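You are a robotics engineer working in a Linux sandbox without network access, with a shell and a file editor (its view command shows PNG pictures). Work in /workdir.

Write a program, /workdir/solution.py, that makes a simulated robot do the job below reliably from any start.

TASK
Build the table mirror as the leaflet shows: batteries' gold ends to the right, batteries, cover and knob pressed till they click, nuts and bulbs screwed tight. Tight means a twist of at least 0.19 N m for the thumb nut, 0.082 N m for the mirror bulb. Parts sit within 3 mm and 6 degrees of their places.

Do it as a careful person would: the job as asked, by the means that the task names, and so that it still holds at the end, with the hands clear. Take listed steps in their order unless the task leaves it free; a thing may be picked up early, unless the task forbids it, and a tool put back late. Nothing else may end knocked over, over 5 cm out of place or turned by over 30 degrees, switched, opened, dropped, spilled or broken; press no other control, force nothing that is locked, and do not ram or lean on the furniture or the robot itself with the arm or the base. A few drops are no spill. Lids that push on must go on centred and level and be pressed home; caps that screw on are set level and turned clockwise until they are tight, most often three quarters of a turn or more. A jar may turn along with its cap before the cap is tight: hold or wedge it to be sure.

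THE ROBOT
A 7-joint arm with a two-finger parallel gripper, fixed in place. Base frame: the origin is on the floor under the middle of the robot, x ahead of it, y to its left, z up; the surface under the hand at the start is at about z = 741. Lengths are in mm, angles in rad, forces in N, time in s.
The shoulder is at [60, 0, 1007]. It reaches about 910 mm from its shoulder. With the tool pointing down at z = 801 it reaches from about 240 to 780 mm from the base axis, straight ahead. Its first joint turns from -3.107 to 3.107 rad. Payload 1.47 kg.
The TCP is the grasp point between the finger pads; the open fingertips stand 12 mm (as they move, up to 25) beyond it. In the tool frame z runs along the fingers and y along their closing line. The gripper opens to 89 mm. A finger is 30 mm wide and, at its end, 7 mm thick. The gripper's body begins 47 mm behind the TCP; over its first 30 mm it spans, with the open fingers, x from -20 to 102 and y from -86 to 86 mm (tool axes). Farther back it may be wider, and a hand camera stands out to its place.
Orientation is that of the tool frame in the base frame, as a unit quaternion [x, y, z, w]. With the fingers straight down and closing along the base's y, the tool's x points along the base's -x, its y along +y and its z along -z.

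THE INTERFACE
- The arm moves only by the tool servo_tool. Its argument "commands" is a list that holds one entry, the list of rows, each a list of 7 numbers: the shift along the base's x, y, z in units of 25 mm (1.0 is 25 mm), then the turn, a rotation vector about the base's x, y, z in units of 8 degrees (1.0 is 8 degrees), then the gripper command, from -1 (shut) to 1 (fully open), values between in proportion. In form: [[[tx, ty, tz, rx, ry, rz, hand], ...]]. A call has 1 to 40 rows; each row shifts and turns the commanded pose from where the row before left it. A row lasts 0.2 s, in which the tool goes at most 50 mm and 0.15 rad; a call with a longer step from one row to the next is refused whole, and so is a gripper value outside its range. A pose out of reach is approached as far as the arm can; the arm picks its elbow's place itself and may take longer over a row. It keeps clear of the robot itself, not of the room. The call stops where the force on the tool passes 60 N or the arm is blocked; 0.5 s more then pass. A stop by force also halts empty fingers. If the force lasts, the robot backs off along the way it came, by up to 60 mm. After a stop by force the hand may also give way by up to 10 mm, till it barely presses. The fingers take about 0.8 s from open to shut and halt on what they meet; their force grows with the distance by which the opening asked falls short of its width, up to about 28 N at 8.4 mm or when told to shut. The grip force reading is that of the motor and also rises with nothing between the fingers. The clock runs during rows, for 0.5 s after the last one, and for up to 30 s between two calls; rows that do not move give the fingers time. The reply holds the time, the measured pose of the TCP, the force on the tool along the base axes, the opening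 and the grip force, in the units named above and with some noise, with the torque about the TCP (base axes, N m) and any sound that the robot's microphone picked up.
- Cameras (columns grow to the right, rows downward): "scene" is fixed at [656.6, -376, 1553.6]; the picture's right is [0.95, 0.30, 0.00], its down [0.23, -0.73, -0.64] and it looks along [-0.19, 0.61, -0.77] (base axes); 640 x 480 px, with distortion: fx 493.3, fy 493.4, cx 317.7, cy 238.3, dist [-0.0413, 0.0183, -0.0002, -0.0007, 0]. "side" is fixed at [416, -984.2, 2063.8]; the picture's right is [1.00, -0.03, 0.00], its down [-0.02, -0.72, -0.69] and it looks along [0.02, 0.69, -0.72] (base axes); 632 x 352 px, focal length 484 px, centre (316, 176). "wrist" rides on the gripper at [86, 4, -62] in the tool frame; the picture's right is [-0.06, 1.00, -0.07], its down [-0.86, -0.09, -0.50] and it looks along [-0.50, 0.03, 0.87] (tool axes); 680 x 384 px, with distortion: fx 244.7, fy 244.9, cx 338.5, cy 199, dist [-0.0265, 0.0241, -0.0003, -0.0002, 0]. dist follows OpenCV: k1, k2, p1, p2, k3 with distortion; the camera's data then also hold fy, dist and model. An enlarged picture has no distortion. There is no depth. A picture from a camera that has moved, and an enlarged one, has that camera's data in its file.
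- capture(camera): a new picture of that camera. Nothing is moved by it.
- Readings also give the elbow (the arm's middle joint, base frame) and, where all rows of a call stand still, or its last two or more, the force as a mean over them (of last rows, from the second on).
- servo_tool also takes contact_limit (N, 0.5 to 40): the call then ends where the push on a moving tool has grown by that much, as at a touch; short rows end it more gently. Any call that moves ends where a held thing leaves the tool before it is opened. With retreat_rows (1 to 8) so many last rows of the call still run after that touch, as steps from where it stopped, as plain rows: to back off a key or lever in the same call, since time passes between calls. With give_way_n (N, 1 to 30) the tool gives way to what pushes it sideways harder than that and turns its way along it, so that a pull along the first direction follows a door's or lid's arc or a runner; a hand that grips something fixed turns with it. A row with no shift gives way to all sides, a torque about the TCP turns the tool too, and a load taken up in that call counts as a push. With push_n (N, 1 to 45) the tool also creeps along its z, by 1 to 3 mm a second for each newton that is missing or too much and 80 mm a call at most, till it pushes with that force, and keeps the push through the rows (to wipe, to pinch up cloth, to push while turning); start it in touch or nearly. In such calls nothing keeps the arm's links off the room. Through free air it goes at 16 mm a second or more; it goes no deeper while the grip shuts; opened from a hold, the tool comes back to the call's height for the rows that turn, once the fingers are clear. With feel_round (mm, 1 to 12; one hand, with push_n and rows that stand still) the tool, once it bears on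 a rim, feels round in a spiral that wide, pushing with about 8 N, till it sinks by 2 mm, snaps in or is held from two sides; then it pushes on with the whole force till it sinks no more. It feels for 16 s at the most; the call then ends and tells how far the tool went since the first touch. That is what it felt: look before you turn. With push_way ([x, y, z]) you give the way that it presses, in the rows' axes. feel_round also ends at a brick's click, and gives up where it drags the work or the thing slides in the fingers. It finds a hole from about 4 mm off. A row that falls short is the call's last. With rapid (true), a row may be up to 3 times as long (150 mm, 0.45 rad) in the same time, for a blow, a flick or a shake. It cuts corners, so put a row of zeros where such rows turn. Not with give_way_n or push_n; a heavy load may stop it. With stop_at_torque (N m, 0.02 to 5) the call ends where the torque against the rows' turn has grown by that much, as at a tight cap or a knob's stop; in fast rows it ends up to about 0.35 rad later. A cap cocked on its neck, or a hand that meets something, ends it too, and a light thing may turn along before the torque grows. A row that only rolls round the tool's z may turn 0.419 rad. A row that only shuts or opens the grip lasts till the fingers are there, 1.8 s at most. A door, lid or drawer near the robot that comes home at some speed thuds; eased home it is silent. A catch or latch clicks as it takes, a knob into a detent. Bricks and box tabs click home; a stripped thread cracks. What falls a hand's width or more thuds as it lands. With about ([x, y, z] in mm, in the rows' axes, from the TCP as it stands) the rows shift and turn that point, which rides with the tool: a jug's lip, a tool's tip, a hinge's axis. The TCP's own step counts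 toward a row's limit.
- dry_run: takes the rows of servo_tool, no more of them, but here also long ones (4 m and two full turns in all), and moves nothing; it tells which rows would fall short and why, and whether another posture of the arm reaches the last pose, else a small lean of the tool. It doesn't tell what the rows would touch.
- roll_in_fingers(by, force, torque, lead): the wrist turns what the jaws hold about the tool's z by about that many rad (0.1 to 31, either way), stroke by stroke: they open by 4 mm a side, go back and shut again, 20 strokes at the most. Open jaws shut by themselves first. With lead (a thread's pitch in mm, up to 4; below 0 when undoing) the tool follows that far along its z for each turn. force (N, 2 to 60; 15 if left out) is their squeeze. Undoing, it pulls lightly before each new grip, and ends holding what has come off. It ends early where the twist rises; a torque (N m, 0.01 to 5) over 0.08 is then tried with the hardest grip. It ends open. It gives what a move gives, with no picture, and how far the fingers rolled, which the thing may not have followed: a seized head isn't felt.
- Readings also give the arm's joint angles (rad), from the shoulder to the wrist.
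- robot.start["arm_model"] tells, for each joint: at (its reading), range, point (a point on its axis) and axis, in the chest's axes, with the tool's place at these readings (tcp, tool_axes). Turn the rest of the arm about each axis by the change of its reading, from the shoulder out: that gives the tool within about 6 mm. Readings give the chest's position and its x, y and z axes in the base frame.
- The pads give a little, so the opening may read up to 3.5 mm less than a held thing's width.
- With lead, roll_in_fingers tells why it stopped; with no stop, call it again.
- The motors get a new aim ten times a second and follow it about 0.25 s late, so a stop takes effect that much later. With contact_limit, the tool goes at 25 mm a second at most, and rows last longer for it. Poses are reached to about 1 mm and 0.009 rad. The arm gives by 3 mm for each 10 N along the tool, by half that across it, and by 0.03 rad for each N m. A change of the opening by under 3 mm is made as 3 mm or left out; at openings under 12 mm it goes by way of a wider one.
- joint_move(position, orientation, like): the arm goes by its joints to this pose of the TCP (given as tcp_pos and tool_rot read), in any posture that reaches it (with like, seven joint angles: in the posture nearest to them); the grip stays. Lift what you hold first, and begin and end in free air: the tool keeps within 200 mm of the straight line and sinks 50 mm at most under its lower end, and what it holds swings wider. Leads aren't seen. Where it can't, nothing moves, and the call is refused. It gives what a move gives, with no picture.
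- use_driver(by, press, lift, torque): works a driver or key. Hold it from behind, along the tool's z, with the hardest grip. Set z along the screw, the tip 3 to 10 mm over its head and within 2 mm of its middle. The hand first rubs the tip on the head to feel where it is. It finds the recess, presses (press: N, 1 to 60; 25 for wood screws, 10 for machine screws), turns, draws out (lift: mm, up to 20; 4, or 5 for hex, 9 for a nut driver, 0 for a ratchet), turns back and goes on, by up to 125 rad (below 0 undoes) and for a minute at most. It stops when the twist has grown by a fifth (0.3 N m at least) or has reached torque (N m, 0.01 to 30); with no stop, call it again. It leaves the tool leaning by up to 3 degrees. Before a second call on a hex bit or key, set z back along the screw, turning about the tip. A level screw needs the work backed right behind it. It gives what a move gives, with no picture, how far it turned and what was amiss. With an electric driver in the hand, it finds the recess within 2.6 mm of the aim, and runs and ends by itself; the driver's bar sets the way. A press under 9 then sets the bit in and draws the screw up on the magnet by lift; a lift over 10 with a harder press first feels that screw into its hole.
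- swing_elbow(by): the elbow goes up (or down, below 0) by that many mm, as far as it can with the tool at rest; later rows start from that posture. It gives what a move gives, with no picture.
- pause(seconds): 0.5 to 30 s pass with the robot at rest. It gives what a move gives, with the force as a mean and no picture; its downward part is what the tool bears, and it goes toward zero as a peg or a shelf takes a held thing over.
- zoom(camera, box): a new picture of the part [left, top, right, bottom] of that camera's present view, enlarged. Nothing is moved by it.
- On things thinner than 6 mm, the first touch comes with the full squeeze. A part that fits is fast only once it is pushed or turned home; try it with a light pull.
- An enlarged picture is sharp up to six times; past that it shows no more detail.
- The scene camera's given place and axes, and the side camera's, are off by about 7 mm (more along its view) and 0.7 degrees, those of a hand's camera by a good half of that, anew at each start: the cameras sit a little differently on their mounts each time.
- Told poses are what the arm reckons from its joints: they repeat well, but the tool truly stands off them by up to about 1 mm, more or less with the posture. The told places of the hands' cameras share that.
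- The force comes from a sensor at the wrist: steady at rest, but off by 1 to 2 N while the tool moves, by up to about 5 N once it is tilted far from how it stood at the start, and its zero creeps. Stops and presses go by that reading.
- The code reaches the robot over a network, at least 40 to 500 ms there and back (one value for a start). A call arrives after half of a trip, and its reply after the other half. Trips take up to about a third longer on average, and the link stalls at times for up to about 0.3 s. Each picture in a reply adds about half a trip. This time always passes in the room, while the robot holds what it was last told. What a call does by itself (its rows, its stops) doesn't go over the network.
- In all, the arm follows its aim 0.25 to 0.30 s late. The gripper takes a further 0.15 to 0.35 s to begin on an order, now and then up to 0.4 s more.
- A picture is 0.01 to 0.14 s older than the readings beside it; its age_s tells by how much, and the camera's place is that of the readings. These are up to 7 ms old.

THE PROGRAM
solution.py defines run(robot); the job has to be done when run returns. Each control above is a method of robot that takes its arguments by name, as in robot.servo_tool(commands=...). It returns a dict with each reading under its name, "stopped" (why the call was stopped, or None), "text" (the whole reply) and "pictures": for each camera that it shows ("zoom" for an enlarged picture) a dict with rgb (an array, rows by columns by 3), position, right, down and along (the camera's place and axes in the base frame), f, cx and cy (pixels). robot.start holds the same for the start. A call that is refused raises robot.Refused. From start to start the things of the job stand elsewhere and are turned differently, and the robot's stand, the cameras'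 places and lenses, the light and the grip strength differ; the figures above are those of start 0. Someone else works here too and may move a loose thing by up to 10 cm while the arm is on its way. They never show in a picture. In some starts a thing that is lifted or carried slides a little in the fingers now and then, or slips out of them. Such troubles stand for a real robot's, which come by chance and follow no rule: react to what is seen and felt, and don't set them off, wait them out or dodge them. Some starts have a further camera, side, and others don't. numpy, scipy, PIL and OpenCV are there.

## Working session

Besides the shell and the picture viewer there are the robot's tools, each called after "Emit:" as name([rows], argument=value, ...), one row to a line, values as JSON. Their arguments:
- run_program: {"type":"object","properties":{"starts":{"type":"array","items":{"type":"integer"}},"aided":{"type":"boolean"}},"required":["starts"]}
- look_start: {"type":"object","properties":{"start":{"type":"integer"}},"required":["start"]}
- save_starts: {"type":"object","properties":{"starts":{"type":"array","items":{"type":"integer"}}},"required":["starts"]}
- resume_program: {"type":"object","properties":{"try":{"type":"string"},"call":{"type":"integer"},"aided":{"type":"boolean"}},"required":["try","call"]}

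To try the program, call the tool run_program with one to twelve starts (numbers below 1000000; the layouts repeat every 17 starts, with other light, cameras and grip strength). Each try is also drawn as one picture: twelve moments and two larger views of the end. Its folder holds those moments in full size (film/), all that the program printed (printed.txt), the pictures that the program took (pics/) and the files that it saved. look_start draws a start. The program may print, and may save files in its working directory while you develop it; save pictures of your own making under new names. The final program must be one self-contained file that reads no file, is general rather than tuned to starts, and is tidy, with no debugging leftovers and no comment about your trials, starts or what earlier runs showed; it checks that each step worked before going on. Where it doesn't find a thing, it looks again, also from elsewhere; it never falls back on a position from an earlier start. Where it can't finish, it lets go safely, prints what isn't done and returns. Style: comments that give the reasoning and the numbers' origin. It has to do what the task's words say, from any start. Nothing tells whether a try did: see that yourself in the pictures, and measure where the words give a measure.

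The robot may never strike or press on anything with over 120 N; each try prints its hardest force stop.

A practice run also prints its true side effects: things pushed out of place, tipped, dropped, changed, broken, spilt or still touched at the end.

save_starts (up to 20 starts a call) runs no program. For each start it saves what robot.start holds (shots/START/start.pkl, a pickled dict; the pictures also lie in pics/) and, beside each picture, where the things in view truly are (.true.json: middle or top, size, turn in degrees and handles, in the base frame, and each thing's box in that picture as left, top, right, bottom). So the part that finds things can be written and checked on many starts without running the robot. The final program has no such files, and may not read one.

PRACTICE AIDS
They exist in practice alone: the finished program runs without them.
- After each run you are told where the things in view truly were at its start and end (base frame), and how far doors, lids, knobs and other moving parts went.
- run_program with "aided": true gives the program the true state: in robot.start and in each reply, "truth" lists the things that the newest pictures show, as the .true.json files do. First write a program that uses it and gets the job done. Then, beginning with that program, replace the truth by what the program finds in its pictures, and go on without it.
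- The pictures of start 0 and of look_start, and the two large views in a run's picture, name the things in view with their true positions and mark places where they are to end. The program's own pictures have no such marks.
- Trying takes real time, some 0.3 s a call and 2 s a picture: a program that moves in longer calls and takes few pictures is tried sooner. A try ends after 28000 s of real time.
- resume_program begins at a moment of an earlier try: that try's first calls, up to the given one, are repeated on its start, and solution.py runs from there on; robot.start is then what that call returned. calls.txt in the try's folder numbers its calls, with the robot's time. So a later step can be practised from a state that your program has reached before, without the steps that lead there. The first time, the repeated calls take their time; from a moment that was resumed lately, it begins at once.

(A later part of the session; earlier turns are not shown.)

```bash
cd /workdir && cat src/i_handling.py src/j_job.py
```

```text
# ---------------------------------------------------------------------------
# Taking a part and putting it down.
# ---------------------------------------------------------------------------

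def come_over(arm, T, height):
    """Go across to over the tool pose T, then down to that height above it."""
    over = raised(T, max(arm.aim[2, 3] - T[2, 3], height))
    arm.move(line(arm.aim, over, 10) + line(over, raised(T, height), 10), rest=1)


def check_held(bench):
    if bench.arm.width < 1.5:       # the thinnest part, the pane, is 4 mm thick
        raise Setback(f"the {bench.held.kind} has slipped out of the fingers")


def take(bench, thing, plan, views):
    """Grip the thing as planned and lift it a little."""
    arm = bench.arm
    thing.T = plan.start
    arm.jaws(plan.opening)
    bench.travel(stand_off(backed(thing.T @ plan.grasp.T, 22), 0))
    # It may have been moved while the arm was on its way.
    view, middle = arm.look(thing.skin(), 8), thing.middle
    if fit_resting(bench, thing, [view], 2.5, 0.3) < 0.5 or np.linalg.norm(thing.middle - middle) > 2:
        raise Setback(f"the {thing.kind} has been moved")
    fit_resting(bench, thing, views + [view], 1.5)
    grip = thing.T @ plan.grasp.T
    bench.failed_grips.append(grip)     # till it has proved itself
    come_over(arm, backed(grip, 35), 0)
    if arm.feel((grip - arm.aim)[:3, 3], 4, step=4) and gap(arm.tool, grip) > 2:
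        for other in bench.loose(middle)[:3]:
            bench.forget(other)
        raise Setback(f"the fingers met something beside the {thing.kind}")
    arm.jaws(0)
    bench.held, bench.taken_from = thing, thing.T
    # The pads centre it and turn it square to themselves; only its place between them stays as measured.
    off = inverse(arm.tool) @ grip
    bench.in_hand = shift(off[:3, 3] * [1, 0, 1]) @ turn(turn_between(np.eye(4), off) * Y) @ inverse(plan.grasp.T)
    if not max(plan.grasp.width - 4, 1.5) < arm.width < plan.grasp.width + 3:
        raise Setback(f"the fingers did not get the {thing.kind}")
    arm.glide(raised(arm.aim, 25), step=6, rest=1)
    check_held(bench)
    bench.failed_grips.pop()


def look_in_hand(bench):
    """Measure how the held thing sits. Mostly it has slid down the pads, if at all; it can also shift and swing."""
    thing, arm = bench.held, bench.arm
    check_held(bench)
    thing.T = arm.tool @ bench.in_hand
    view = arm.look(np.r_[thing.skin(), thing.skin() - 10 * Z], 8)
    about, best = view.tool @ shift(15 * Z), (0.0, None)
    slides = [(shift(-down * Z), (0.4, 0.3, 3), 0.015) for down in range(0, 24, 3)]
    swings = [(about @ shift([x, 0, z]) @ turn(angle * Y) @ inverse(about), (3, 0.3, 3), 0.15)
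              for angle in (0, 0.2, -0.2, 0.5, -0.5) for x in (0, 5, -5) for z in (0, 6, 14)]
    for trials in (slides[:1], slides[1:], swings):
        for change, slide, tilt in trials:
            guess = thing.moved(change @ view.tool @ bench.in_hand)
            share = fit(guess, [view], 2.5 + 10 * tilt, slide, (0.004, tilt, 0.01), bench.obstacles(), about)
            best = max(best, (share - 0.002 * gap(guess.T, thing.T) - 0.4 * tilt, guess.T), key=lambda pair: pair[0])
        if best[0] > (0.92 if len(trials) == 1 else 0.75):
            break
    if best[0] < 0.5:
        raise Setback(f"the {thing.kind} sits askew in the fingers")
    thing.T, bench.in_hand = best[1], inverse(view.tool) @ best[1]


def let_go(bench, opening):
    """Open the fingers no wider than there is room for, and draw them up past the thing."""
    arm, thing = bench.arm, bench.held
    thing.T, bench.held = arm.tool @ bench.in_hand, None
    arm.jaws(opening)
    rise_over(bench, thing)


def rise_over(bench, thing):
    arm = bench.arm
    lowest = hand_solids(arm.width).placed(arm.aim).skin(100)[:, 2].min()
    by = max(thing.skin()[:, 2].max() + 8 - lowest, 10)
    arm.move([bench.within_reach(T) for T in line(arm.aim, backed(arm.aim, by), 7)])


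def set_down(bench, goal, opening):
    """Put the held thing down at the pose goal, by touch."""
    arm, thing = bench.arm, bench.held
    bench.travel(stand_off(goal @ inverse(bench.in_hand), 10))
    with contextlib.suppress(Setback):      # it has to go down even if it cannot be made out
        look_in_hand(bench)
    check_held(bench)
    come_over(arm, goal @ inverse(bench.in_hand), 25)
    arm.feel_down((goal @ inverse(bench.in_hand))[2, 3] - 4, 3, step=2)
    let_go(bench, opening)
    thing.T = goal


def free_spots(bench, thing):
    """The roomiest places between the trays and the base, where the table is sure to be, or on the tray with the rack."""
    points = np.concatenate([other.skin() for other in bench.things if other is not thing])
    outline = cv2.convexHull(np.float32(np.concatenate([t.skin()[:, :2] for t in bench.of_kind("base", "tray")])))
    ticks = np.arange(-400, 401, 12)
    grid = [bench.base.middle[:2] + step for step in itertools.product(ticks, ticks)]
    floors = [[np.r_[xy, bench.table] for xy in grid if cv2.pointPolygonTest(outline, xy.tolist(), True) > 20]]
    floors += [[rack.at(x, y, TRAY_FLOOR) for x in range(-90, 91, 10) for y in range(-80, 31, 10)]
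               for rack in bench.of_kind("rack")]
    rated, spots = [], []
    for floor in map(np.array, floors):
        room = cKDTree(points[points[:, 2] > floor[0, 2] + 2.5, :2]).query(floor[:, :2])[0]
        reach = np.hypot(*(floor - bench.chain.shoulder).T[:2])
        merit = np.minimum(room, 70) - 0.3 * np.maximum(abs(reach - 470) - 110, 0)
        rated += zip(merit - 0.02 * np.linalg.norm(floor - thing.middle, axis=1), floor)
    for _, spot in sorted(rated, key=lambda pair: -pair[0]):
        if len(spots) < 4 and all(np.linalg.norm(spot - other) > 60 for other in spots):
            spots.append(spot)
    return spots


def parking_poses(bench, thing):
    """For each free spot, the poses in which the thing has room there, the right way up."""
    rest, obstacles = rests(thing.kind, thing.scale)[0], bench.obstacles(thing)
    round_about_z = rest[2, 2] > 0.5 and len(symmetries(thing.kind)) > 2
    for spot in free_spots(bench, thing):
        goals = [shift(spot) @ turn(np.radians(yaw) * Z) @ rest for yaw in range(0, 1 if round_about_z else 360, 30)]
        if goals := [T for T in goals if obstacles.distance(thing.moved(raised(T, 8)).skin()).min() > 6]:
            yield goals


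def plan_lay_out(bench, thing, left_out=()):
    """A plan to move a part to a free spot, so that it can be gripped afresh, or None."""
    return next(filter(None, (plan_move(bench, thing, goals, 10, left_out=left_out)
                              for goals in parking_poses(bench, thing))), None)


def lay_out(bench, thing, views):
    """Move a part to a free spot; tell whether there was a way to."""
    if plan := plan_lay_out(bench, thing):
        take(bench, thing, plan, views)
        set_down(bench, plan.goal, plan.parting)
    return bool(plan)


def put_back(bench):
    """Put the held part back. A bulb, which may have been perched on an edge, goes to a free spot."""
    thing, width, goal = bench.held, bench.arm.width + 1, bench.taken_from
    for goals in parking_poses(bench, thing) if thing.kind == "bulb" else ():
        goals = goals[0] @ symmetries("bulb")
        stance = best_stance(bench, goals @ inverse(bench.in_hand), width, bench.obstacles(), 10, gaps=(3,))
        if stance is not NO_STANCE:
            goal = goals[stance.which]
            break
    set_down(bench, goal, width + 6)


def recover(bench):
    """After a setback: put back what is still held, and free the hand."""
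    arm = bench.arm
    arm.follow([], rest=3)
    if bench.held and arm.width >= 1.5:
        with contextlib.suppress(Setback):
            put_back(bench)
    if thing := bench.held:
        if arm.width >= 1.5:        # it could not be carried back: it goes down where it is
            arm.feel_down(bench.table, 3, step=4)
            arm.jaws(arm.width + 7)
        thing.T, bench.held = arm.tool @ bench.in_hand, None
        bench.forget(thing)
    arm.follow(line(arm.aim, bench.within_reach(raised(arm.aim, 40)), 8))
# ---------------------------------------------------------------------------
# The job: the leaflet's steps in their order.
# ---------------------------------------------------------------------------

# A part's place in the base's axes; how far over it the part is clear of what guides it in;
# and how far over it the part may come to rest before it is pressed or screwed home.
Seat = namedtuple("Seat", "name kind at axes rise proud")
UPRIGHT = np.eye(4)
SEATS = [
    Seat("rear battery", "battery", (0, WELL_Y + CELL_PITCH / 2, 17.5), LYING, 14, 15),    # gold end to the right
    Seat("front battery", "battery", (0, WELL_Y - CELL_PITCH / 2, 17.5), LYING, 14, 15),
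    Seat("cover", "cover", (0, WELL_Y, DECK), UPRIGHT, 4, 5),
    Seat("left pillar", "pillar", (-ROD_X, ROD_Y, DECK), UPRIGHT, ROD_TOP - DECK, 2.5),
    Seat("right pillar", "pillar", (ROD_X, ROD_Y, DECK), turn(np.pi * Z), ROD_TOP - DECK, 2.5),
    Seat("pane", "pane", (0, ROD_Y, DECK + 4.7), UPRIGHT, ROD_TOP - DECK - 4.7, 25),
    Seat("light bar", "bar", (0, ROD_Y, DECK + PILLAR_TOP), UPRIGHT, 32, 3),
    Seat("left nut", "nut", (-ROD_X, ROD_Y, DECK + PILLAR_TOP + BAR_TOP), UPRIGHT, 16, 10),
    Seat("right nut", "nut", (ROD_X, ROD_Y, DECK + PILLAR_TOP + BAR_TOP), UPRIGHT, 16, 10),
    Seat("left bulb", "bulb", (-SOCKET_PITCH, ROD_Y, 178.5), UPRIGHT, 12, 8),
    Seat("middle bulb", "bulb", (0, ROD_Y, 178.5), UPRIGHT, 12, 8),
    Seat("right bulb", "bulb", (SOCKET_PITCH, ROD_Y, 178.5), UPRIGHT, 12, 8),
    Seat("cup", "cup", (*CUP_AT, DECK), UPRIGHT, 8, 2.5),
    Seat("knob", "knob", (*KNOB_AT, DECK), UPRIGHT, 12, 6),
]
DROP = 12.0     # the fingers' ribs do not fit the well: a battery may have to be let go this far over its place


def place_of(bench, seat):
    return bench.base.T @ shift(np.multiply(seat.at, bench.scale)) @ seat.axes


def draw_base_nearer(bench):
    """Screwing needs the tool upright. If a thread is too far out for that, slide the base in by its battery well."""
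    arm, base = bench.arm, bench.base
    tools = [frame(-Z, bench.outward(base.middle), base.at(*seat.at) + (seat.rise + 25 + grip) * Z)
             for seat in SEATS for kind, grip in (("nut", 26), ("bulb", 52)) if seat.kind == kind]
    inward, others = heading(-bench.outward(base.middle)), all_solids(t for t in bench.things if t is not base)
    for by in (far * level(inward + aside) for far in range(0, 46, 5) for aside in (0, 0.3, -0.3, 0.6, -0.6)):
        if bench.chain.ease(shift(by) @ tools).min() > 0.03 and (not by.any() or others.distance(base.skin()[::3] + by).min() > 4):
            break
    else:
        raise Setback("the base stands too far out for screwing")
    if by.any():
        opening = 60 * base.scale - 17      # the fingers' backs then span the well, with 2 mm to spare each side
        poses = np.array([frame(-Z, side * base.T[:3, 0], base.at(0, WELL_Y, DECK) + (fingertip(opening) - 6) * Z)
                          for side in (-1, 1)])
        inside = poses[bench.chain.ease(poses).argmax()]
        bench.travel(raised(inside, 40))
        arm.jaws(opening)
        come_over(arm, inside, 15)
        if arm.feel_down(inside[2, 3], 4) and gap(arm.tool, inside) > 3:
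            raise Setback("the fingers did not get into the well")
        arm.glide(shift(by + 2 * unit(by)) @ arm.aim, step=3)
        arm.jaws(opening - 6)
        bench.travel(bench.within_reach(raised(arm.aim, 200)))
        base.T = shift(by) @ base.T
        track_base(bench, base.at(0, WELL_Y, DECK))


def offset(bench, seat, thing):
    """How far the part is beside its place and over it, and by what angle it is off."""
    place = place_of(bench, seat)
    miss = (thing.T - place)[:3, 3]
    turns = symmetries(thing.kind)
    if len(turns) > 2:
        angle = angle_between(thing.T[:3, 2], place[:3, 2])
    else:
        angle = min(np.linalg.norm(turn_between(T, place)) for T in thing.T @ turns)
    return np.hypot(*miss[:2]), miss[2], angle


def make_room(bench, thing):
    """Lay out a neighbour that keeps the fingers off the thing."""
    neighbours = bench.loose(thing.middle)[1:4]
    for left_out in [[other] for other in neighbours] + [neighbours]:
        if plan_lay_out(bench, thing, left_out) and any(lay_out(bench, other, inspect(bench, other)) for other in left_out):
            return
    raise Setback(f"the fingers cannot get at the {thing.kind}")


def fetch(bench, seat):
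    """Get a part for the seat into the hand; return it with the plan, or with None if it is on the seat already.

    One that lies awkwardly is first laid out where it can be gripped as it must be.
    """
    place = place_of(bench, seat)
    search_all_over(bench, seat.kind)
    if not (parts := bench.loose(place[:3, 3], seat.kind)):
        raise Setback(f"no {seat.kind} is to be found")
    thing = parts[0]
    for _ in range(5):
        views = inspect(bench, thing)
        beside, over, angle = offset(bench, seat, thing)
        if beside < 3 and over < seat.proud * bench.scale and angle < 0.1:
            return thing, None
        goal = raised(place, DROP * (seat.kind == "battery"))
        if plan := plan_move(bench, thing, [goal], seat.rise * bench.scale, to_mount=True):
            take(bench, thing, plan, views)
            return thing, plan
        if not lay_out(bench, thing, views):
            make_room(bench, thing)
    raise Setback(f"the {seat.kind} cannot be gripped as it must be")


def bring(bench, seat, plan):
    """Carry the part to over its seat, measure both there, and return the pose that it is to have."""
    arm, rise = bench.arm, seat.rise * bench.scale
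    relative = inverse(bench.base.T) @ plan.goal
    # The first look is from over the rods, in case the base has been moved.
    for height in sorted({max(rise, (ROD_TOP - seat.at[2] - 1) * bench.scale), rise}, reverse=True):
        for _ in range(2):
            goal = bench.base.T @ relative
            bench.travel(bench.within_reach(stand_off(goal @ inverse(bench.in_hand), height)))
            look_in_hand(bench)
            if track_base(bench, goal[:3, 3] + rise * Z):
                break
    goal = bench.base.T @ relative
    if seat.kind == "bulb":         # the sockets are on the bar, which has some play on the rods
        bar = bench.of_kind("bar")[0]
        seen = bar.moved(bar.T)
        screens = bench.obstacles(bar) + bench.held.solids()
        if fit(seen, [arm.look(goal[:3, 3], 45)], 2, (1, 1, 0), (0, 0, 0.005), screens) > SEEN:
            goal[:2, 3] = seen.at(round(put(inverse(bar.T), goal[:3, 3])[0] / SOCKET_PITCH) * SOCKET_PITCH, 0, 0)[:2]
    return goal


def lower(bench, seat, goal):
    """Lower the held part to the pose goal. Where it meets a rim on the way, feel round for the hole.

    The fits have about 0.5 mm of play, no more than the arm's own scatter.
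    """
    arm, proud = bench.arm, seat.proud * bench.scale

    def left():
        return (arm.tool @ bench.in_hand)[2, 3] - place_of(bench, seat)[2, 3]

    come_over(arm, goal @ inverse(bench.in_hand), seat.rise * bench.scale + 8)
    for _ in range(5):
        height = (goal @ inverse(bench.in_hand))[2, 3] - 6
        if seat.kind == "battery":      # till the ribs, 8 mm behind the fingertips, are 1 mm over the deck
            height = bench.base.at(0, 0, DECK)[2] + fingertip(arm.width) - 7
        touched = arm.feel_down(height, 6, step=3)
        if left() > proud:
            look_in_hand(bench)     # it may only have slid down in the fingers
        check_held(bench)
        if left() < proud:
            return
        if touched:
            arm.feel_round(3, 6)
    raise Setback(f"the {seat.name} does not go down into its place")


def press(bench, seat, thing):
    """Press the part with the shut fingers till it clicks; it takes up to 42 N, and the robot stops at 60."""
    arm = bench.arm
    top = np.r_[thing.middle[:2], thing.skin()[:, 2].max()]
    sides = np.radians(range(0, 360, 15 if seat.kind == "knob" else 180))
    touch(bench, top, heading(bench.base.T[:3, 0]) + sides, 12)
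    first_touch = arm.aim
    for _ in range(20):             # the arm gives, so each step adds about 5 N
        if "snap" in arm.heard or arm.follow([raised(arm.aim, -2)], rest=2) or arm.force[2] > 49:
            break
    if "snap" not in arm.heard:     # it may be caught on an edge: rub it in
        arm.glide(first_touch, step=8, rest=2)
        arm.feel_round(3, 45)
    arm.glide(raised(pose(first_touch[:3, :3], arm.tool[:3, 3]), 25), step=8)
    if "snap" not in arm.heard:
        raise Setback(f"the {seat.name} did not click")


def screw(bench, seat, thing):
    """Turn the part, a turn at a time, till it is down on its seat and tight. The hand is round it already."""
    arm, thread = bench.arm, THREADS[seat.kind]
    for _ in range(12):             # a nut takes about 7 turns, a bulb 3
        tight = arm.roll(2 * np.pi, thread.pitch, thread.torque)
        if fit(thing, [arm.look(thing.skin(), 15)], 4, (0.7, 0.7, 3), 0, bench.obstacles(thing)) < 0.5:
            break
        if tight and offset(bench, seat, thing)[1] < 2:
            return rise_over(bench, thing)
        # The part may have slid in the fingers on its way here, and the strokes make the hand wander.
        arm.glide(screwing_grip(thing, arm.aim[:3, 0]), step=3, rest=1)
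        if tight:                   # it jams before it is down: cross-threaded
            arm.roll(-np.pi, thread.pitch, 2 * thread.torque)
    raise Setback(f"the {seat.name} does not screw down")


def screwing_grip(thing, camera_side):
    thread = THREADS[thing.kind]
    return frame(-Z, camera_side, thing.at(0, 0, thread.tips) + fingertip(thread.width) * Z)


def straddle(bench, thing):
    """Bring the open fingers down round a part that sits on its thread."""
    arm = bench.arm
    grip = screwing_grip(thing, bench.outward(thing.middle))
    arm.jaws(THREADS[thing.kind].width * thing.scale + 10)
    bench.travel(raised(grip, 45))
    arm.feel_down(grip[2, 3], 4, step=4)


def check_seat(bench, seat, thing):
    """See that the part is within the task's 3 mm and 6 degrees of its place."""
    arm, before = bench.arm, bench.base.T
    bench.travel(bench.within_reach(stand_off(arm.aim, 10)))
    track_base(bench, thing.middle)
    thing.T = bench.base.T @ inverse(before) @ thing.T
    view = arm.look(thing.skin(), 10)
    share = fit(thing, [view], 4, (0.7, 0.7, 2), (0.03, 0.03, 0.1), bench.obstacles(thing), shift(thing.middle))
    beside, over, angle = offset(bench, seat, thing)
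    if share < SEEN or np.hypot(beside, over) > 3 or angle > np.radians(6):
        raise Setback(f"the {seat.name} does not sit in its place")
    thing.T = raised(frame(Z, thing.T[:3, 0], thing.T[:3, 3]) if not thing.lying else thing.T, -over)


def mount(bench, seat):
    """Do one of the leaflet's steps."""
    arm = bench.arm
    thing, plan = fetch(bench, seat)
    if plan:
        goal = bring(bench, seat, plan)
        arm.heard = ""
        lower(bench, seat, goal)
        reached = raised(goal, (arm.tool @ bench.in_hand - goal)[2, 3])
        if seat.kind not in THREADS:
            let_go(bench, plan.parting)
            reached[2, 3] = place_of(bench, seat)[2, 3]
        thing.T, bench.held = reached, None
    elif seat.kind in THREADS:
        straddle(bench, thing)
    if seat.kind in THREADS:
        screw(bench, seat, thing)
    elif seat.kind in ("battery", "cover", "knob") and "snap" not in arm.heard:
        press(bench, seat, thing)
    check_seat(bench, seat, thing)
    bench.mounted.append(thing)
    arm.heard = ""


def insist(bench, tries, step, *arguments):
    """Do a step; after a setback free the hand and begin it again."""
    for left in reversed(range(tries)):
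        try:
            return step(bench, *arguments)
        except Setback:
            recover(bench)
            if not left:
                raise


def prepare(bench):
    survey(bench)
    draw_base_nearer(bench)


def run(robot):
    bench = Bench(robot)
    try:
        insist(bench, 3, prepare)
        for seat in SEATS:
            insist(bench, 7, mount, seat)
        print("The table mirror is built.")
    except Setback as why:
        print(f"Stopped, since {why}. Not done: {', '.join(seat.name for seat in SEATS[len(bench.mounted):])}.")
    with contextlib.suppress(Setback):
        bench.arm.move(bench.climb(bench.arm.aim, bench.table + 380))
```

```bash
cd /workdir && cat src/d_arm.py src/e_finding.py src/h_survey.py
```

```text
# ---------------------------------------------------------------------------
# The arm: its reach, and moves that are given as poses of the tool.
# ---------------------------------------------------------------------------

OPEN = 88.8                   # the widest opening


class Setback(Exception):
    """A step did not work; it may be tried again."""


class Chain:
    """The arm's kinematics, from the model in robot.start, for many poses at once."""

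    def __init__(self, start):
        model = start["arm_model"]
        chest = pose(np.transpose(start["chest axes"]), start["chest position"])
        self.rest, self.points = np.array(model["at"]), put(chest, model["point"])
        self.axes = unit(model["axis"]) @ chest[:3, :3].T
        self.tool = chest @ frame(model["tool_axes"][2], model["tool_axes"][0], model["tcp"])
        self.shoulder = self.points[0]

    def forward(self, joints):
        """The tool's poses, how they change with each joint, and the joints' places."""
        T, axes, points = np.tile(np.eye(4), (len(joints), 1, 1)), [], []
        for angles, axis, point in zip((joints - self.rest).T, self.axes, self.points):
            axes.append(T[:, :3, :3] @ axis)
            points.append(T[:, :3, :3] @ point + T[:, :3, 3])
            T[:, :3, :3] = T[:, :3, :3] @ Rotation.from_rotvec(angles[:, None] * axis).as_matrix()
            T[:, :3, 3] = points[-1] - T[:, :3, :3] @ point
        T, points = T @ self.tool, np.array(points)
        return T, np.concatenate([np.cross(axes, T[:, :3, 3] - points), axes], 2).transpose(1, 2, 0), points

    def solve(self, goals):
        """Joint angles with the elbow straight up, and each pose's ease: its least margin to a limit."""
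        goals = np.reshape(goals, (-1, 4, 4))
        wrist = goals[:, :3, 3] - 247 * goals[:, :3, 2] - self.shoulder     # the sixth joint's place on the tool
        azimuth = np.arctan2(wrist[:, 1], wrist[:, 0])
        joints = np.tile([0, 0.3, 0, 1.7, 0, 1.14, 0.0], (len(goals), 1))
        joints[:, 0], joints[:, 6] = azimuth, azimuth - np.arctan2(goals[:, 1, 0], goals[:, 0, 0])
        free, weight = [0, 1, 3, 4, 5, 6], np.repeat([1 / 300, 1], 3)
        for _ in range(14):
            T, J, _ = self.forward(joints)
            twist = Rotation.from_matrix(goals[:, :3, :3] @ T[:, :3, :3].transpose(0, 2, 1)).as_rotvec()
            miss, J = np.c_[goals[:, :3, 3] - T[:, :3, 3], twist] * weight, J[:, :, free] * weight[:, None]
            Jt = J.transpose(0, 2, 1)
            step = np.linalg.solve(Jt @ J + 1e-3 * np.eye(6), Jt @ miss[..., None])[..., 0]
            joints[:, free] += step / np.maximum(np.abs(step).max(1, keepdims=True) / 0.5, 1)
        joints[:, 6] = wrap(joints[:, 6])
        # The elbow is stretched at 0.40 rad and ends at 3.16, the wrist is singular at 0 and the roll
        # ends at 3.05; a wrist within 180 mm of the shoulder's axis meets the robot itself.
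        ease = np.min([joints[:, 3] - 0.58, joints[:, 5] - 0.22, 2.9 - np.abs(joints[:, 6]), 3.05 - joints[:, 3],
                       2.0 - np.abs(joints[:, 4]), (np.hypot(wrist[:, 0], wrist[:, 1]) - 190) / 200], 0)
        return joints, np.where(np.abs(miss).max(1) < 0.004, ease, -1)

    def ease(self, goals):
        return self.solve(goals)[1]


def line(A, B, step, angle=0.1):
    """Poses after A on the straight way to B, at most step and angle apart."""
    rotvec = turn_between(A, B)
    count = int(np.ceil(max(gap(A, B) / step, np.linalg.norm(rotvec) / angle, 1)))
    return [pose((turn(rotvec * k) @ A)[:3, :3], (1 - k) * A[:3, 3] + k * B[:3, 3])
            for k in np.arange(1, count + 1) / count]


class Arm:
    """The robot's controls. aim is the commanded pose, from which the rows count."""

    def __init__(self, robot):
        self.robot, self.reading, self.chain = robot, robot.start, Chain(robot.start)
        self.aim, self.opening, self.heard = self.tool, OPEN, ""
        self.camera = robot.capture(camera="wrist")["pictures"]["wrist"]
        self.lens = Lens(inverse(self.tool) @ camera_pose(self.camera))

    @property
    def tool(self):
        return pose(Rotation.from_quat(self.reading["tool_rot"]).as_matrix(), self.reading["tcp_pos"])

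    @property
    def width(self):
        return self.reading["width"]

    @property
    def force(self):
        return np.array(self.reading.get("mean force", self.reading["ft_force"]))

    def call(self, control, **arguments):
        try:
            self.reading = getattr(self.robot, control)(**arguments)
        except self.robot.Refused as refusal:
            raise Setback(f"{control} was refused: {refusal}") from None
        self.heard += self.reading["text"]
        if self.reading["stopped"]:
            self.aim = self.tool
        return self.reading["stopped"]

    def follow(self, poses, rest=0, **options):
        """Go through the poses, a row each, then stand for rest rows; return why it stopped, if it did."""
        poses = list(poses) or [self.aim]
        poses += poses[-1:] * rest
        for first in range(0, len(poses), 40):
            rows = []
            for T in poses[first:first + 40]:
                rows.append(np.r_[(T[:3, 3] - self.aim[:3, 3]) / 25, turn_between(self.aim, T) / np.radians(8),
                                  2 * self.opening / OPEN - 1].tolist())
                self.aim = T
            if stopped := self.call("servo_tool", commands=[rows], **options):
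                return stopped
        return None

    def move(self, poses, rest=0):
        """Follow poses that lie in free air, in rows of at most 45 mm and 0.14 rad."""
        rows = [T for A, B in zip([self.aim] + poses, poses) for T in line(A, B, 45, 0.14)]
        if stopped := self.follow(rows, rest):
            raise Setback(stopped)

    def glide(self, goal, step=15.0, rest=0):
        self.move(line(self.aim, goal, step), rest)

    def feel(self, by, limit, step=2.0):
        """Creep on by this shift; tell whether a push of limit newtons came first."""
        start, way = self.aim, unit(by)
        if not self.follow(line(start, shift(by) @ start, step), contact_limit=limit):
            return False
        self.aim = shift(way * (way @ (self.tool - start)[:3, 3])) @ start     # such a stop leaves the aim on the line
        return True

    def feel_down(self, height, limit, step=2.0):
        return self.feel((height - self.aim[2, 3]) * Z, limit, step)

    def feel_round(self, radius, push):
        """Let the robot push down and feel round for the hole; the aim then is where the tool has got to."""
        self.follow([], rest=2, push_n=push, push_way=[0, 0, -1], feel_round=radius)
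        self.aim = pose(self.aim[:3, :3], self.tool[:3, 3])

    def roll(self, by, pitch, torque):
        """Turn what is between the jaws along its thread; tell whether the twist rose to torque."""
        stopped = self.call("roll_in_fingers", by=by, force=20, torque=torque, lead=float(np.sign(by) * pitch))
        self.aim, self.opening = self.tool, self.width
        return "twist" in (stopped or "")

    def jaws(self, opening):
        self.opening = float(np.clip(opening, 0, OPEN))
        self.follow([])

    def swing(self, goal):
        """Go to goal by the joints, which also puts the elbow straight up; tell whether the robot would."""
        try:
            stopped = self.call("joint_move", position=goal[:3, 3].tolist(), like=self.chain.solve(goal)[0][0].tolist(),
                                orientation=Rotation.from_matrix(goal[:3, :3]).as_quat().tolist())
        except Setback:
            return False
        if stopped:
            raise Setback(stopped)
        self.aim = goal
        return True

    def look(self, points=None, margin=10.0):
        """A view of the points and margin mm round them, or of all that the camera sees."""
        size = np.array(self.camera["rgb"].shape[1::-1], float)
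        middle = half = size / 2
        if points is not None:
            q = put(inverse(self.tool @ self.lens.seat), np.reshape(points, (-1, 3)))
            px_per_mm = self.camera["f"] / np.maximum(q[:, 2:], 30)
            uv = q[:, :2] * px_per_mm + [self.camera["cx"], self.camera["cy"]]
            low, high = np.clip([(uv - margin * px_per_mm).min(0), (uv + margin * px_per_mm).max(0)], 0, size)
            half = size / 2 * max(*(high - low) / size, 1 / 6)      # sharp up to six times
            middle = np.clip((low + high) / 2, half, size - half)
        box = np.clip([middle - half, middle + half], 0, size).ravel().tolist()
        return View(self.robot.zoom(camera="wrist", box=box)["pictures"]["zoom"], self.lens, self.width)
# ---------------------------------------------------------------------------
# Finding things: colours give guesses, and the fit of the edges tells which are right.
# ---------------------------------------------------------------------------

SEEN = 0.6                    # a thing that is there shows about 0.8 of its edges, a wrong guess about 0.4
LYING = turn(np.pi / 2 * Y)
FACES = {"battery": [LYING], "bulb": [np.eye(4), LYING], "cup": [np.eye(4), LYING],
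         "pillar": [np.eye(4)] + [LYING @ turn(k * np.pi / 2 * Z) for k in range(4)]}
# What a thing shows from above, where its model's colours do not tell it.
SIGNS = {"nut": turned_shape([(13.4, NUT_TOP - 2), (13.4, NUT_TOP)], BRASS),
         "cup": turned_shape([(19, 42), (19, 44)], BRASS), "leaflet": leaflet_shape(140), "base": Shape()}
SIGNS["nut"].lathe([(4.3, NUT_TOP - 2), (4.3, NUT_TOP)], DARK)
SIGNS["base"].block((-130, 130), (-70, 70), (0, DECK), WHITE)


def rests(kind, scale):
    """The poses in which a thing can rest on the plane z = 0, with its middle over the origin."""
    shape = SHAPES[kind]
    return [shift(-scale * np.r_[put(T, shape.middle)[:2], put(T, shape.skin)[:, 2].min()]) @ T
            for T in FACES.get(kind, [np.eye(4)])]


def fit_resting(bench, thing, views, reach, height=3.0, resize=0.0):
    """Fit a thing that rests on something: one that stands is upright, one that lies may slope."""
    about = frame(Z, thing.T[:3, 2 if thing.lying else 0], thing.middle)
    tilt = (0, 0.1, 0.15) if thing.lying else (0, 0, 0.15)
    return fit(thing, views, reach, (reach, reach, height), tilt, bench.obstacles(thing), about, resize=resize)


class ColourMap:
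    """How well each place of a square over the table has a colour, in the mean of the views and at the least."""

    def __init__(self, views, colour, centre, cells, cell):
        self.views, self.matches, self.layers = views, [], {}
        ticks = np.arange(-cells, cells + 1) * cell
        self.grid = centre * [1, 1, 0] + ticks[:, None, None] * X + ticks[None, :, None] * Y
        for view in views:
            uv = np.stack(np.meshgrid(*[np.linspace(0, n - 1, n // 8) for n in view.size]), -1)
            hand = view.hand().hide(view.eye, view.on_plane(uv, centre[2]).reshape(-1, 3), 2).reshape(uv.shape[:2])
            match = np.float32(likeness(view.rgb * view.lens.balance, colour))
            self.matches.append(np.where(cv2.resize(np.float32(hand), view.size) > 0, np.nan, match))

    def at(self, height):
        if height not in self.layers:
            seen = np.array([cv2.remap(match, np.float32(view.project(self.grid + height * Z)), None, cv2.INTER_LINEAR,
                                       borderValue=np.nan) for view, match in zip(self.views, self.matches)])
            self.layers[height] = (np.nansum(seen, 0) / np.float32(np.isfinite(seen).sum(0) + 0.2),
                                   np.nan_to_num(np.fmin.reduce(seen), nan=0.5))
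        return self.layers[height]


def guesses(bench, kind, views, centre, radius, cell, floors):
    """Poses, the likeliest first, where the kind's colours fill its outline in all views and end there in some."""
    shape, scale, found = SIGNS.get(kind, SHAPES[kind]), 1.0 if kind == "leaflet" else bench.scale, []
    inner, border = int(radius / cell), int(SHAPES[kind].radius * scale / cell) + 3
    colour_map = functools.cache(lambda colour: ColourMap(views, colour, centre, inner + border, cell))
    for face, rest in enumerate(rests(kind, scale)):
        rows = shape.edges(put(inverse(rest), 3000 * Z) / scale, shape.radius / 6)
        rows = rows[rows[:, 9] != ANY]
        points, outward = put(rest, rows[:, :3] * scale), cell * unit(rows[:, 6:9] @ rest[:3, :3].T * [1, 1, 0])
        span = 2 * np.pi / (len(symmetries(kind)) if rest[2, 2] > 0.5 else 1)
        for yaw, floor in itertools.product(np.arange(0, span, 2 * cell / np.hypot(*points.T[:2]).max()), floors):
            if kind == "leaflet" and level(yaw + np.pi / 2) @ bench.outward(centre) < 0.2:
                continue        # it faces the robot
            score, T = np.zeros((2 * inner + 1,) * 2, np.float32), raised(turn(yaw * Z), floor * scale)
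            for outside, probes in enumerate((points - outward, points + 1.3 * outward)):
                for colour, (i, j, k) in zip(rows[:, 9], np.rint(put(T, probes) / cell).astype(int)):
                    layer = colour_map(colour).at(bench.table + k * cell)[outside][border + i:, border + j:]
                    score += (1 - 2 * outside) / len(points) * layer[:len(score), :len(score)]
            for i, j in np.argwhere((score > 0.15) & (score == cv2.dilate(score, np.ones((9, 9))))):
                place = np.r_[centre[:2] + cell * np.array([i - inner, j - inner]), bench.table + floor * scale]
                found.append((score[i, j], face, yaw, place, rest))
    kept = []
    for _, face, yaw, place, rest in sorted(found, key=lambda guess: -guess[0]):
        if all(face != f or abs(wrap(yaw - a)) > 1.2 or np.hypot(*(place - p)[:2]) > 6 * cell for f, a, p in kept):
            kept.append((face, yaw, place))
            yield Thing(kind, shift(place) @ turn(yaw * Z) @ rest, scale)


def find(bench, kind, count, views, centre, radius, resize=0.0):
    """Add up to count things of this kind, within radius of centre, to the bench; return them."""
    # Parts may lie on the table, a tray, its ribs, the rack, one another or the base.
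    cell, floors, height = (2, (1, 6, 12, 19, DECK), 3) if kind in KIT else (8, (0,), 0.5)
    tried = itertools.islice(guesses(bench, kind, views, centre, radius, cell, floors), 4 + 7 * count)
    rated = [(fit_resting(bench, thing, views, 2.5 * cell, height, resize), thing) for thing in tried]
    found = []
    for share, thing in sorted(rated, key=lambda pair: -pair[0]):
        new = all(other.solids().distance([thing.middle])[0] > 0 and np.linalg.norm(other.middle - thing.middle) > 5 * cell
                  for other in bench.things)
        if share > SEEN and new and len(found) < count:
            found.append(thing)
            bench.things.append(thing)
    return found
# ---------------------------------------------------------------------------
# Surveying: finding everything at first, and again whatever has moved.
# ---------------------------------------------------------------------------

def overview(bench, azimuth, radius=620):
    """A whole picture from high over the table, and the point in its middle."""
    centre = bench.chain.shoulder * [1, 1, 0] + radius * level(azimuth) + bench.table * Z
    bench.look_down_on(centre, 490, 0, 0.45)
    return bench.arm.look(), centre


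def balance_white(lens, colours):
    white = np.median(np.reshape(colours, (-1, 3)), 0) + 1
    lens.balance = np.float32(lens.balance * white.mean() / white)


def find_base(bench):
    """Look for the base ahead of the hand, then farther and farther to both sides."""
    arm = bench.arm
    azimuth = heading(bench.outward(arm.tool[:3, 3]))
    arm.glide(pose(arm.aim[:3, :3], bench.chain.shoulder + 430 * level(azimuth) + 130 * Z), step=40)
    for aside in (0, 0.5, -0.5, 1, -1, 1.6, -1.6):
        view, centre = overview(bench, azimuth + aside)
        # The palest pixels are those of the base and the leaflet.
        palest = view.rgb.min(2) >= np.percentile(view.rgb.min(2), 96)
        balance_white(bench.lens, view.rgb[palest] * bench.lens.balance)
        if found := find(bench, "base", 1, [view], centre, 400, resize=0.04):
            return found[0]
    raise Setback("the base is nowhere to be seen")


def calibrate(bench, base):
    """Measure the camera's seat and colour cast and the base's pose and size, all on the base.

    Views from four sides and two distances leave only the height open: the
    camera may sit higher and the base too. A touch settles that.
    """
    arm, lens, views = bench.arm, bench.lens, []
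    azimuth = heading(bench.outward(base.at(0, 0, 0)))
    for roll, distance in ((-2.4, 460), (-2.4, 330), (-0.8, 330), (0.8, 460), (0.8, 330), (2.4, 330)):
        bench.travel(bench.within_reach(bench.viewpoint(base.at(0, 10, DECK), distance, azimuth - roll)))
        views += [arm.look([base.at(x, y, DECK) for x in (-130, 130) for y in (-70, 70)], 20),
                  arm.look(base.at(20, WELL_Y, DECK), 55)]
        if len(views) == 2:
            fit(base, views[:1], 20, (15, 15, 0), (0, 0, 0.1), resize=0.04)
        views += [arm.look(base.at(x, ROD_Y, ROD_TOP - 10), 30) for x in (-ROD_X, ROD_X)]
    spots = np.array([[base.at(x, y, DECK) for x in (-50, 60) for y in (-50, -15, 20, 55)]])
    balance_white(lens, [view.colours(view.project(spots)) for view in views[::4]])
    fit(base, views[::4], 12, 10, (0, 0, 0.1), resize=0.04, reseat=True)
    if fit(base, views, 3, (3, 3, 0), (0, 0, 0.1), resize=0.02, reseat=True) < SEEN:
        raise Setback("the views of the base do not agree")
    spot = base.at(0, 35, DECK)
    error = touch(bench, spot, np.radians(range(0, 360, 15)), 16) - spot[2]
    base.T, lens.seat = raised(base.T, error), shift(-error * Z) @ lens.seat
    bench.base, bench.table = base, base.T[2, 3]


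def touch(bench, spot, sides, doubt):
    """Set the shut fingertips on a spot whose height is known to doubt mm; return the height that they feel."""
    arm, tip = bench.arm, fingertip(0)
    poses = np.array([frame(-Z, level(side), spot + doubt * Z) @ turn(lean) @ shift(-tip * Z)
                      for side in sides for lean in (0 * X, 0.25 * X, -0.25 * X)])
    stance = best_stance(bench, poses, 0, bench.obstacles(), 0, gaps=(0,))
    if stance is NO_STANCE:
        raise Setback("the fingers cannot get at the place to touch")
    arm.jaws(0)
    bench.travel(raised(poses[stance.which], 20))
    arm.glide(poses[stance.which], step=5)
    if not arm.feel_down(arm.aim[2, 3] - 2 * doubt, 3, step=1):
        raise Setback("the fingers met nothing")
    return put(arm.tool, tip * Z)[2]


def search(bench, point):
    """Look at the table within 170 mm of point from four sides and add the missing parts that show."""
    centre, views = np.r_[point[:2], bench.table + 40], []
    out = bench.outward(centre)
    for aside, lean in ((-0.35, 0), (0.35, 0), (0.35, 0.5), (-0.35, 0.5)):
        bench.look_down_on(centre, 380, aside, lean)
        views += [bench.arm.look(centre + half * 80 * out, 100) for half in (-1, 1)]
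    for kind, count in bench.missing().items():
        find(bench, kind, count, views, centre, 170)
    return views


def search_all_over(bench, kind):
    """Search for a missing kind: where a part was last seen, on the trays and the base, then all round them."""
    places = [bench.last_seen] + [thing.middle for thing in bench.of_kind("tray", "base")]
    azimuth = heading(bench.outward(bench.base.middle))
    places += [bench.chain.shoulder + radius * level(azimuth + aside)
               for radius in (400, 650) for aside in (-1, -0.6, -0.2, 0.2, 0.6, 1)]
    for place in places:
        if kind in bench.missing() and place is not None:
            search(bench, place)


def survey(bench):
    """Find the base, the trays with their parts, and the leaflet, which the hand must keep off."""
    bench.things, bench.base = [], None
    calibrate(bench, find_base(bench))
    centre = bench.base.middle + 80 * bench.outward(bench.base.middle)
    for radius in (620, 520):
        if len(bench.of_kind("tray", "leaflet")) < 3:
            views = [overview(bench, heading(bench.outward(centre)) + aside, radius)[0] for aside in (0.8, 0.3, -0.3, -0.8)]
            for kind, count in (("tray", 2), ("leaflet", 1)):
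                find(bench, kind, count - len(bench.of_kind(kind)), views, centre, 520)
    racks = []
    for tray in bench.of_kind("tray"):
        views = search(bench, tray.middle)
        fit_resting(bench, tray, views, 3, height=0)
        for T in tray.T @ symmetries("tray"):
            rack = Thing("rack", T, tray.scale)
            racks.append((fit(rack, views, 1.5, (0.5, 0.5, 0), (0, 0, 0.005), bench.obstacles()), rack))
    bench.things += [rack for _, rack in sorted(racks, key=lambda pair: pair[0])[-1:]]


def inspect(bench, thing):
    """Measure a loose part and its neighbours from close by; return the views of it."""
    arm, middle, radius = bench.arm, thing.middle, thing.shape.radius * thing.scale
    close, wide, fits = [], [], []
    for T in bench.stereo(middle, 150 + 1.3 * radius, [thing]):
        bench.travel(T)
        close.append(arm.look(middle, radius + 12))
        wide.append(arm.look(middle, 90))
    for thing.T in (thing.T, shift(middle) @ turn(np.pi * Z) @ shift(-middle) @ thing.T):    # either way round
        fits.append((fit_resting(bench, thing, close, 6), thing.T))
    share, thing.T = max(fits, key=lambda pair: pair[0])
    if share < SEEN:
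        bench.forget(thing)
        raise Setback(f"the {thing.kind} is no longer where it was")
    for other in bench.loose(middle)[1:4]:
        before = other.T
        if fit_resting(bench, other, wide, 3) < SEEN:
            other.T = before
    return close


def track_base(bench, focus):
    """Measure the base again, most closely round focus, for it slides easily. Tell whether it was still there."""
    arm, base, before = bench.arm, bench.base, bench.base.T

    def refit(T, views, reach):
        trial = base.moved(T)
        screens = bench.obstacles(base, *bench.mounted) + all_solids(bench.mounted).placed(T @ inverse(before))
        if bench.held:
            screens += bench.held.moved(arm.tool @ bench.in_hand).solids()
        return fit(trial, views, reach, (reach, reach, 0), (0, 0, reach / 150), screens), trial.T

    outline = [base.at(x, y, DECK) for x in (-130, 130) for y in (-70, 70)]
    share, T = refit(before, [arm.look(outline, 15), arm.look(focus, 40)], 6)
    still_there = share > SEEN
    for aside in (0, 0.3, -0.3):
        if share <= SEEN:
            views = [overview(bench, heading(bench.outward(base.middle)) + aside)[0]]
            tried = itertools.islice(guesses(bench, "base", views, base.middle, 200, 8, (0,)), 6)
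            share, T = max((refit(guess.T, views, 20) for guess in [base, *tried]), key=lambda pair: pair[0])
    if share <= SEEN:
        raise Setback("the base is not to be seen")
    for thing in [base] + bench.mounted:
        thing.T = T @ inverse(before) @ thing.T
    return still_there
```

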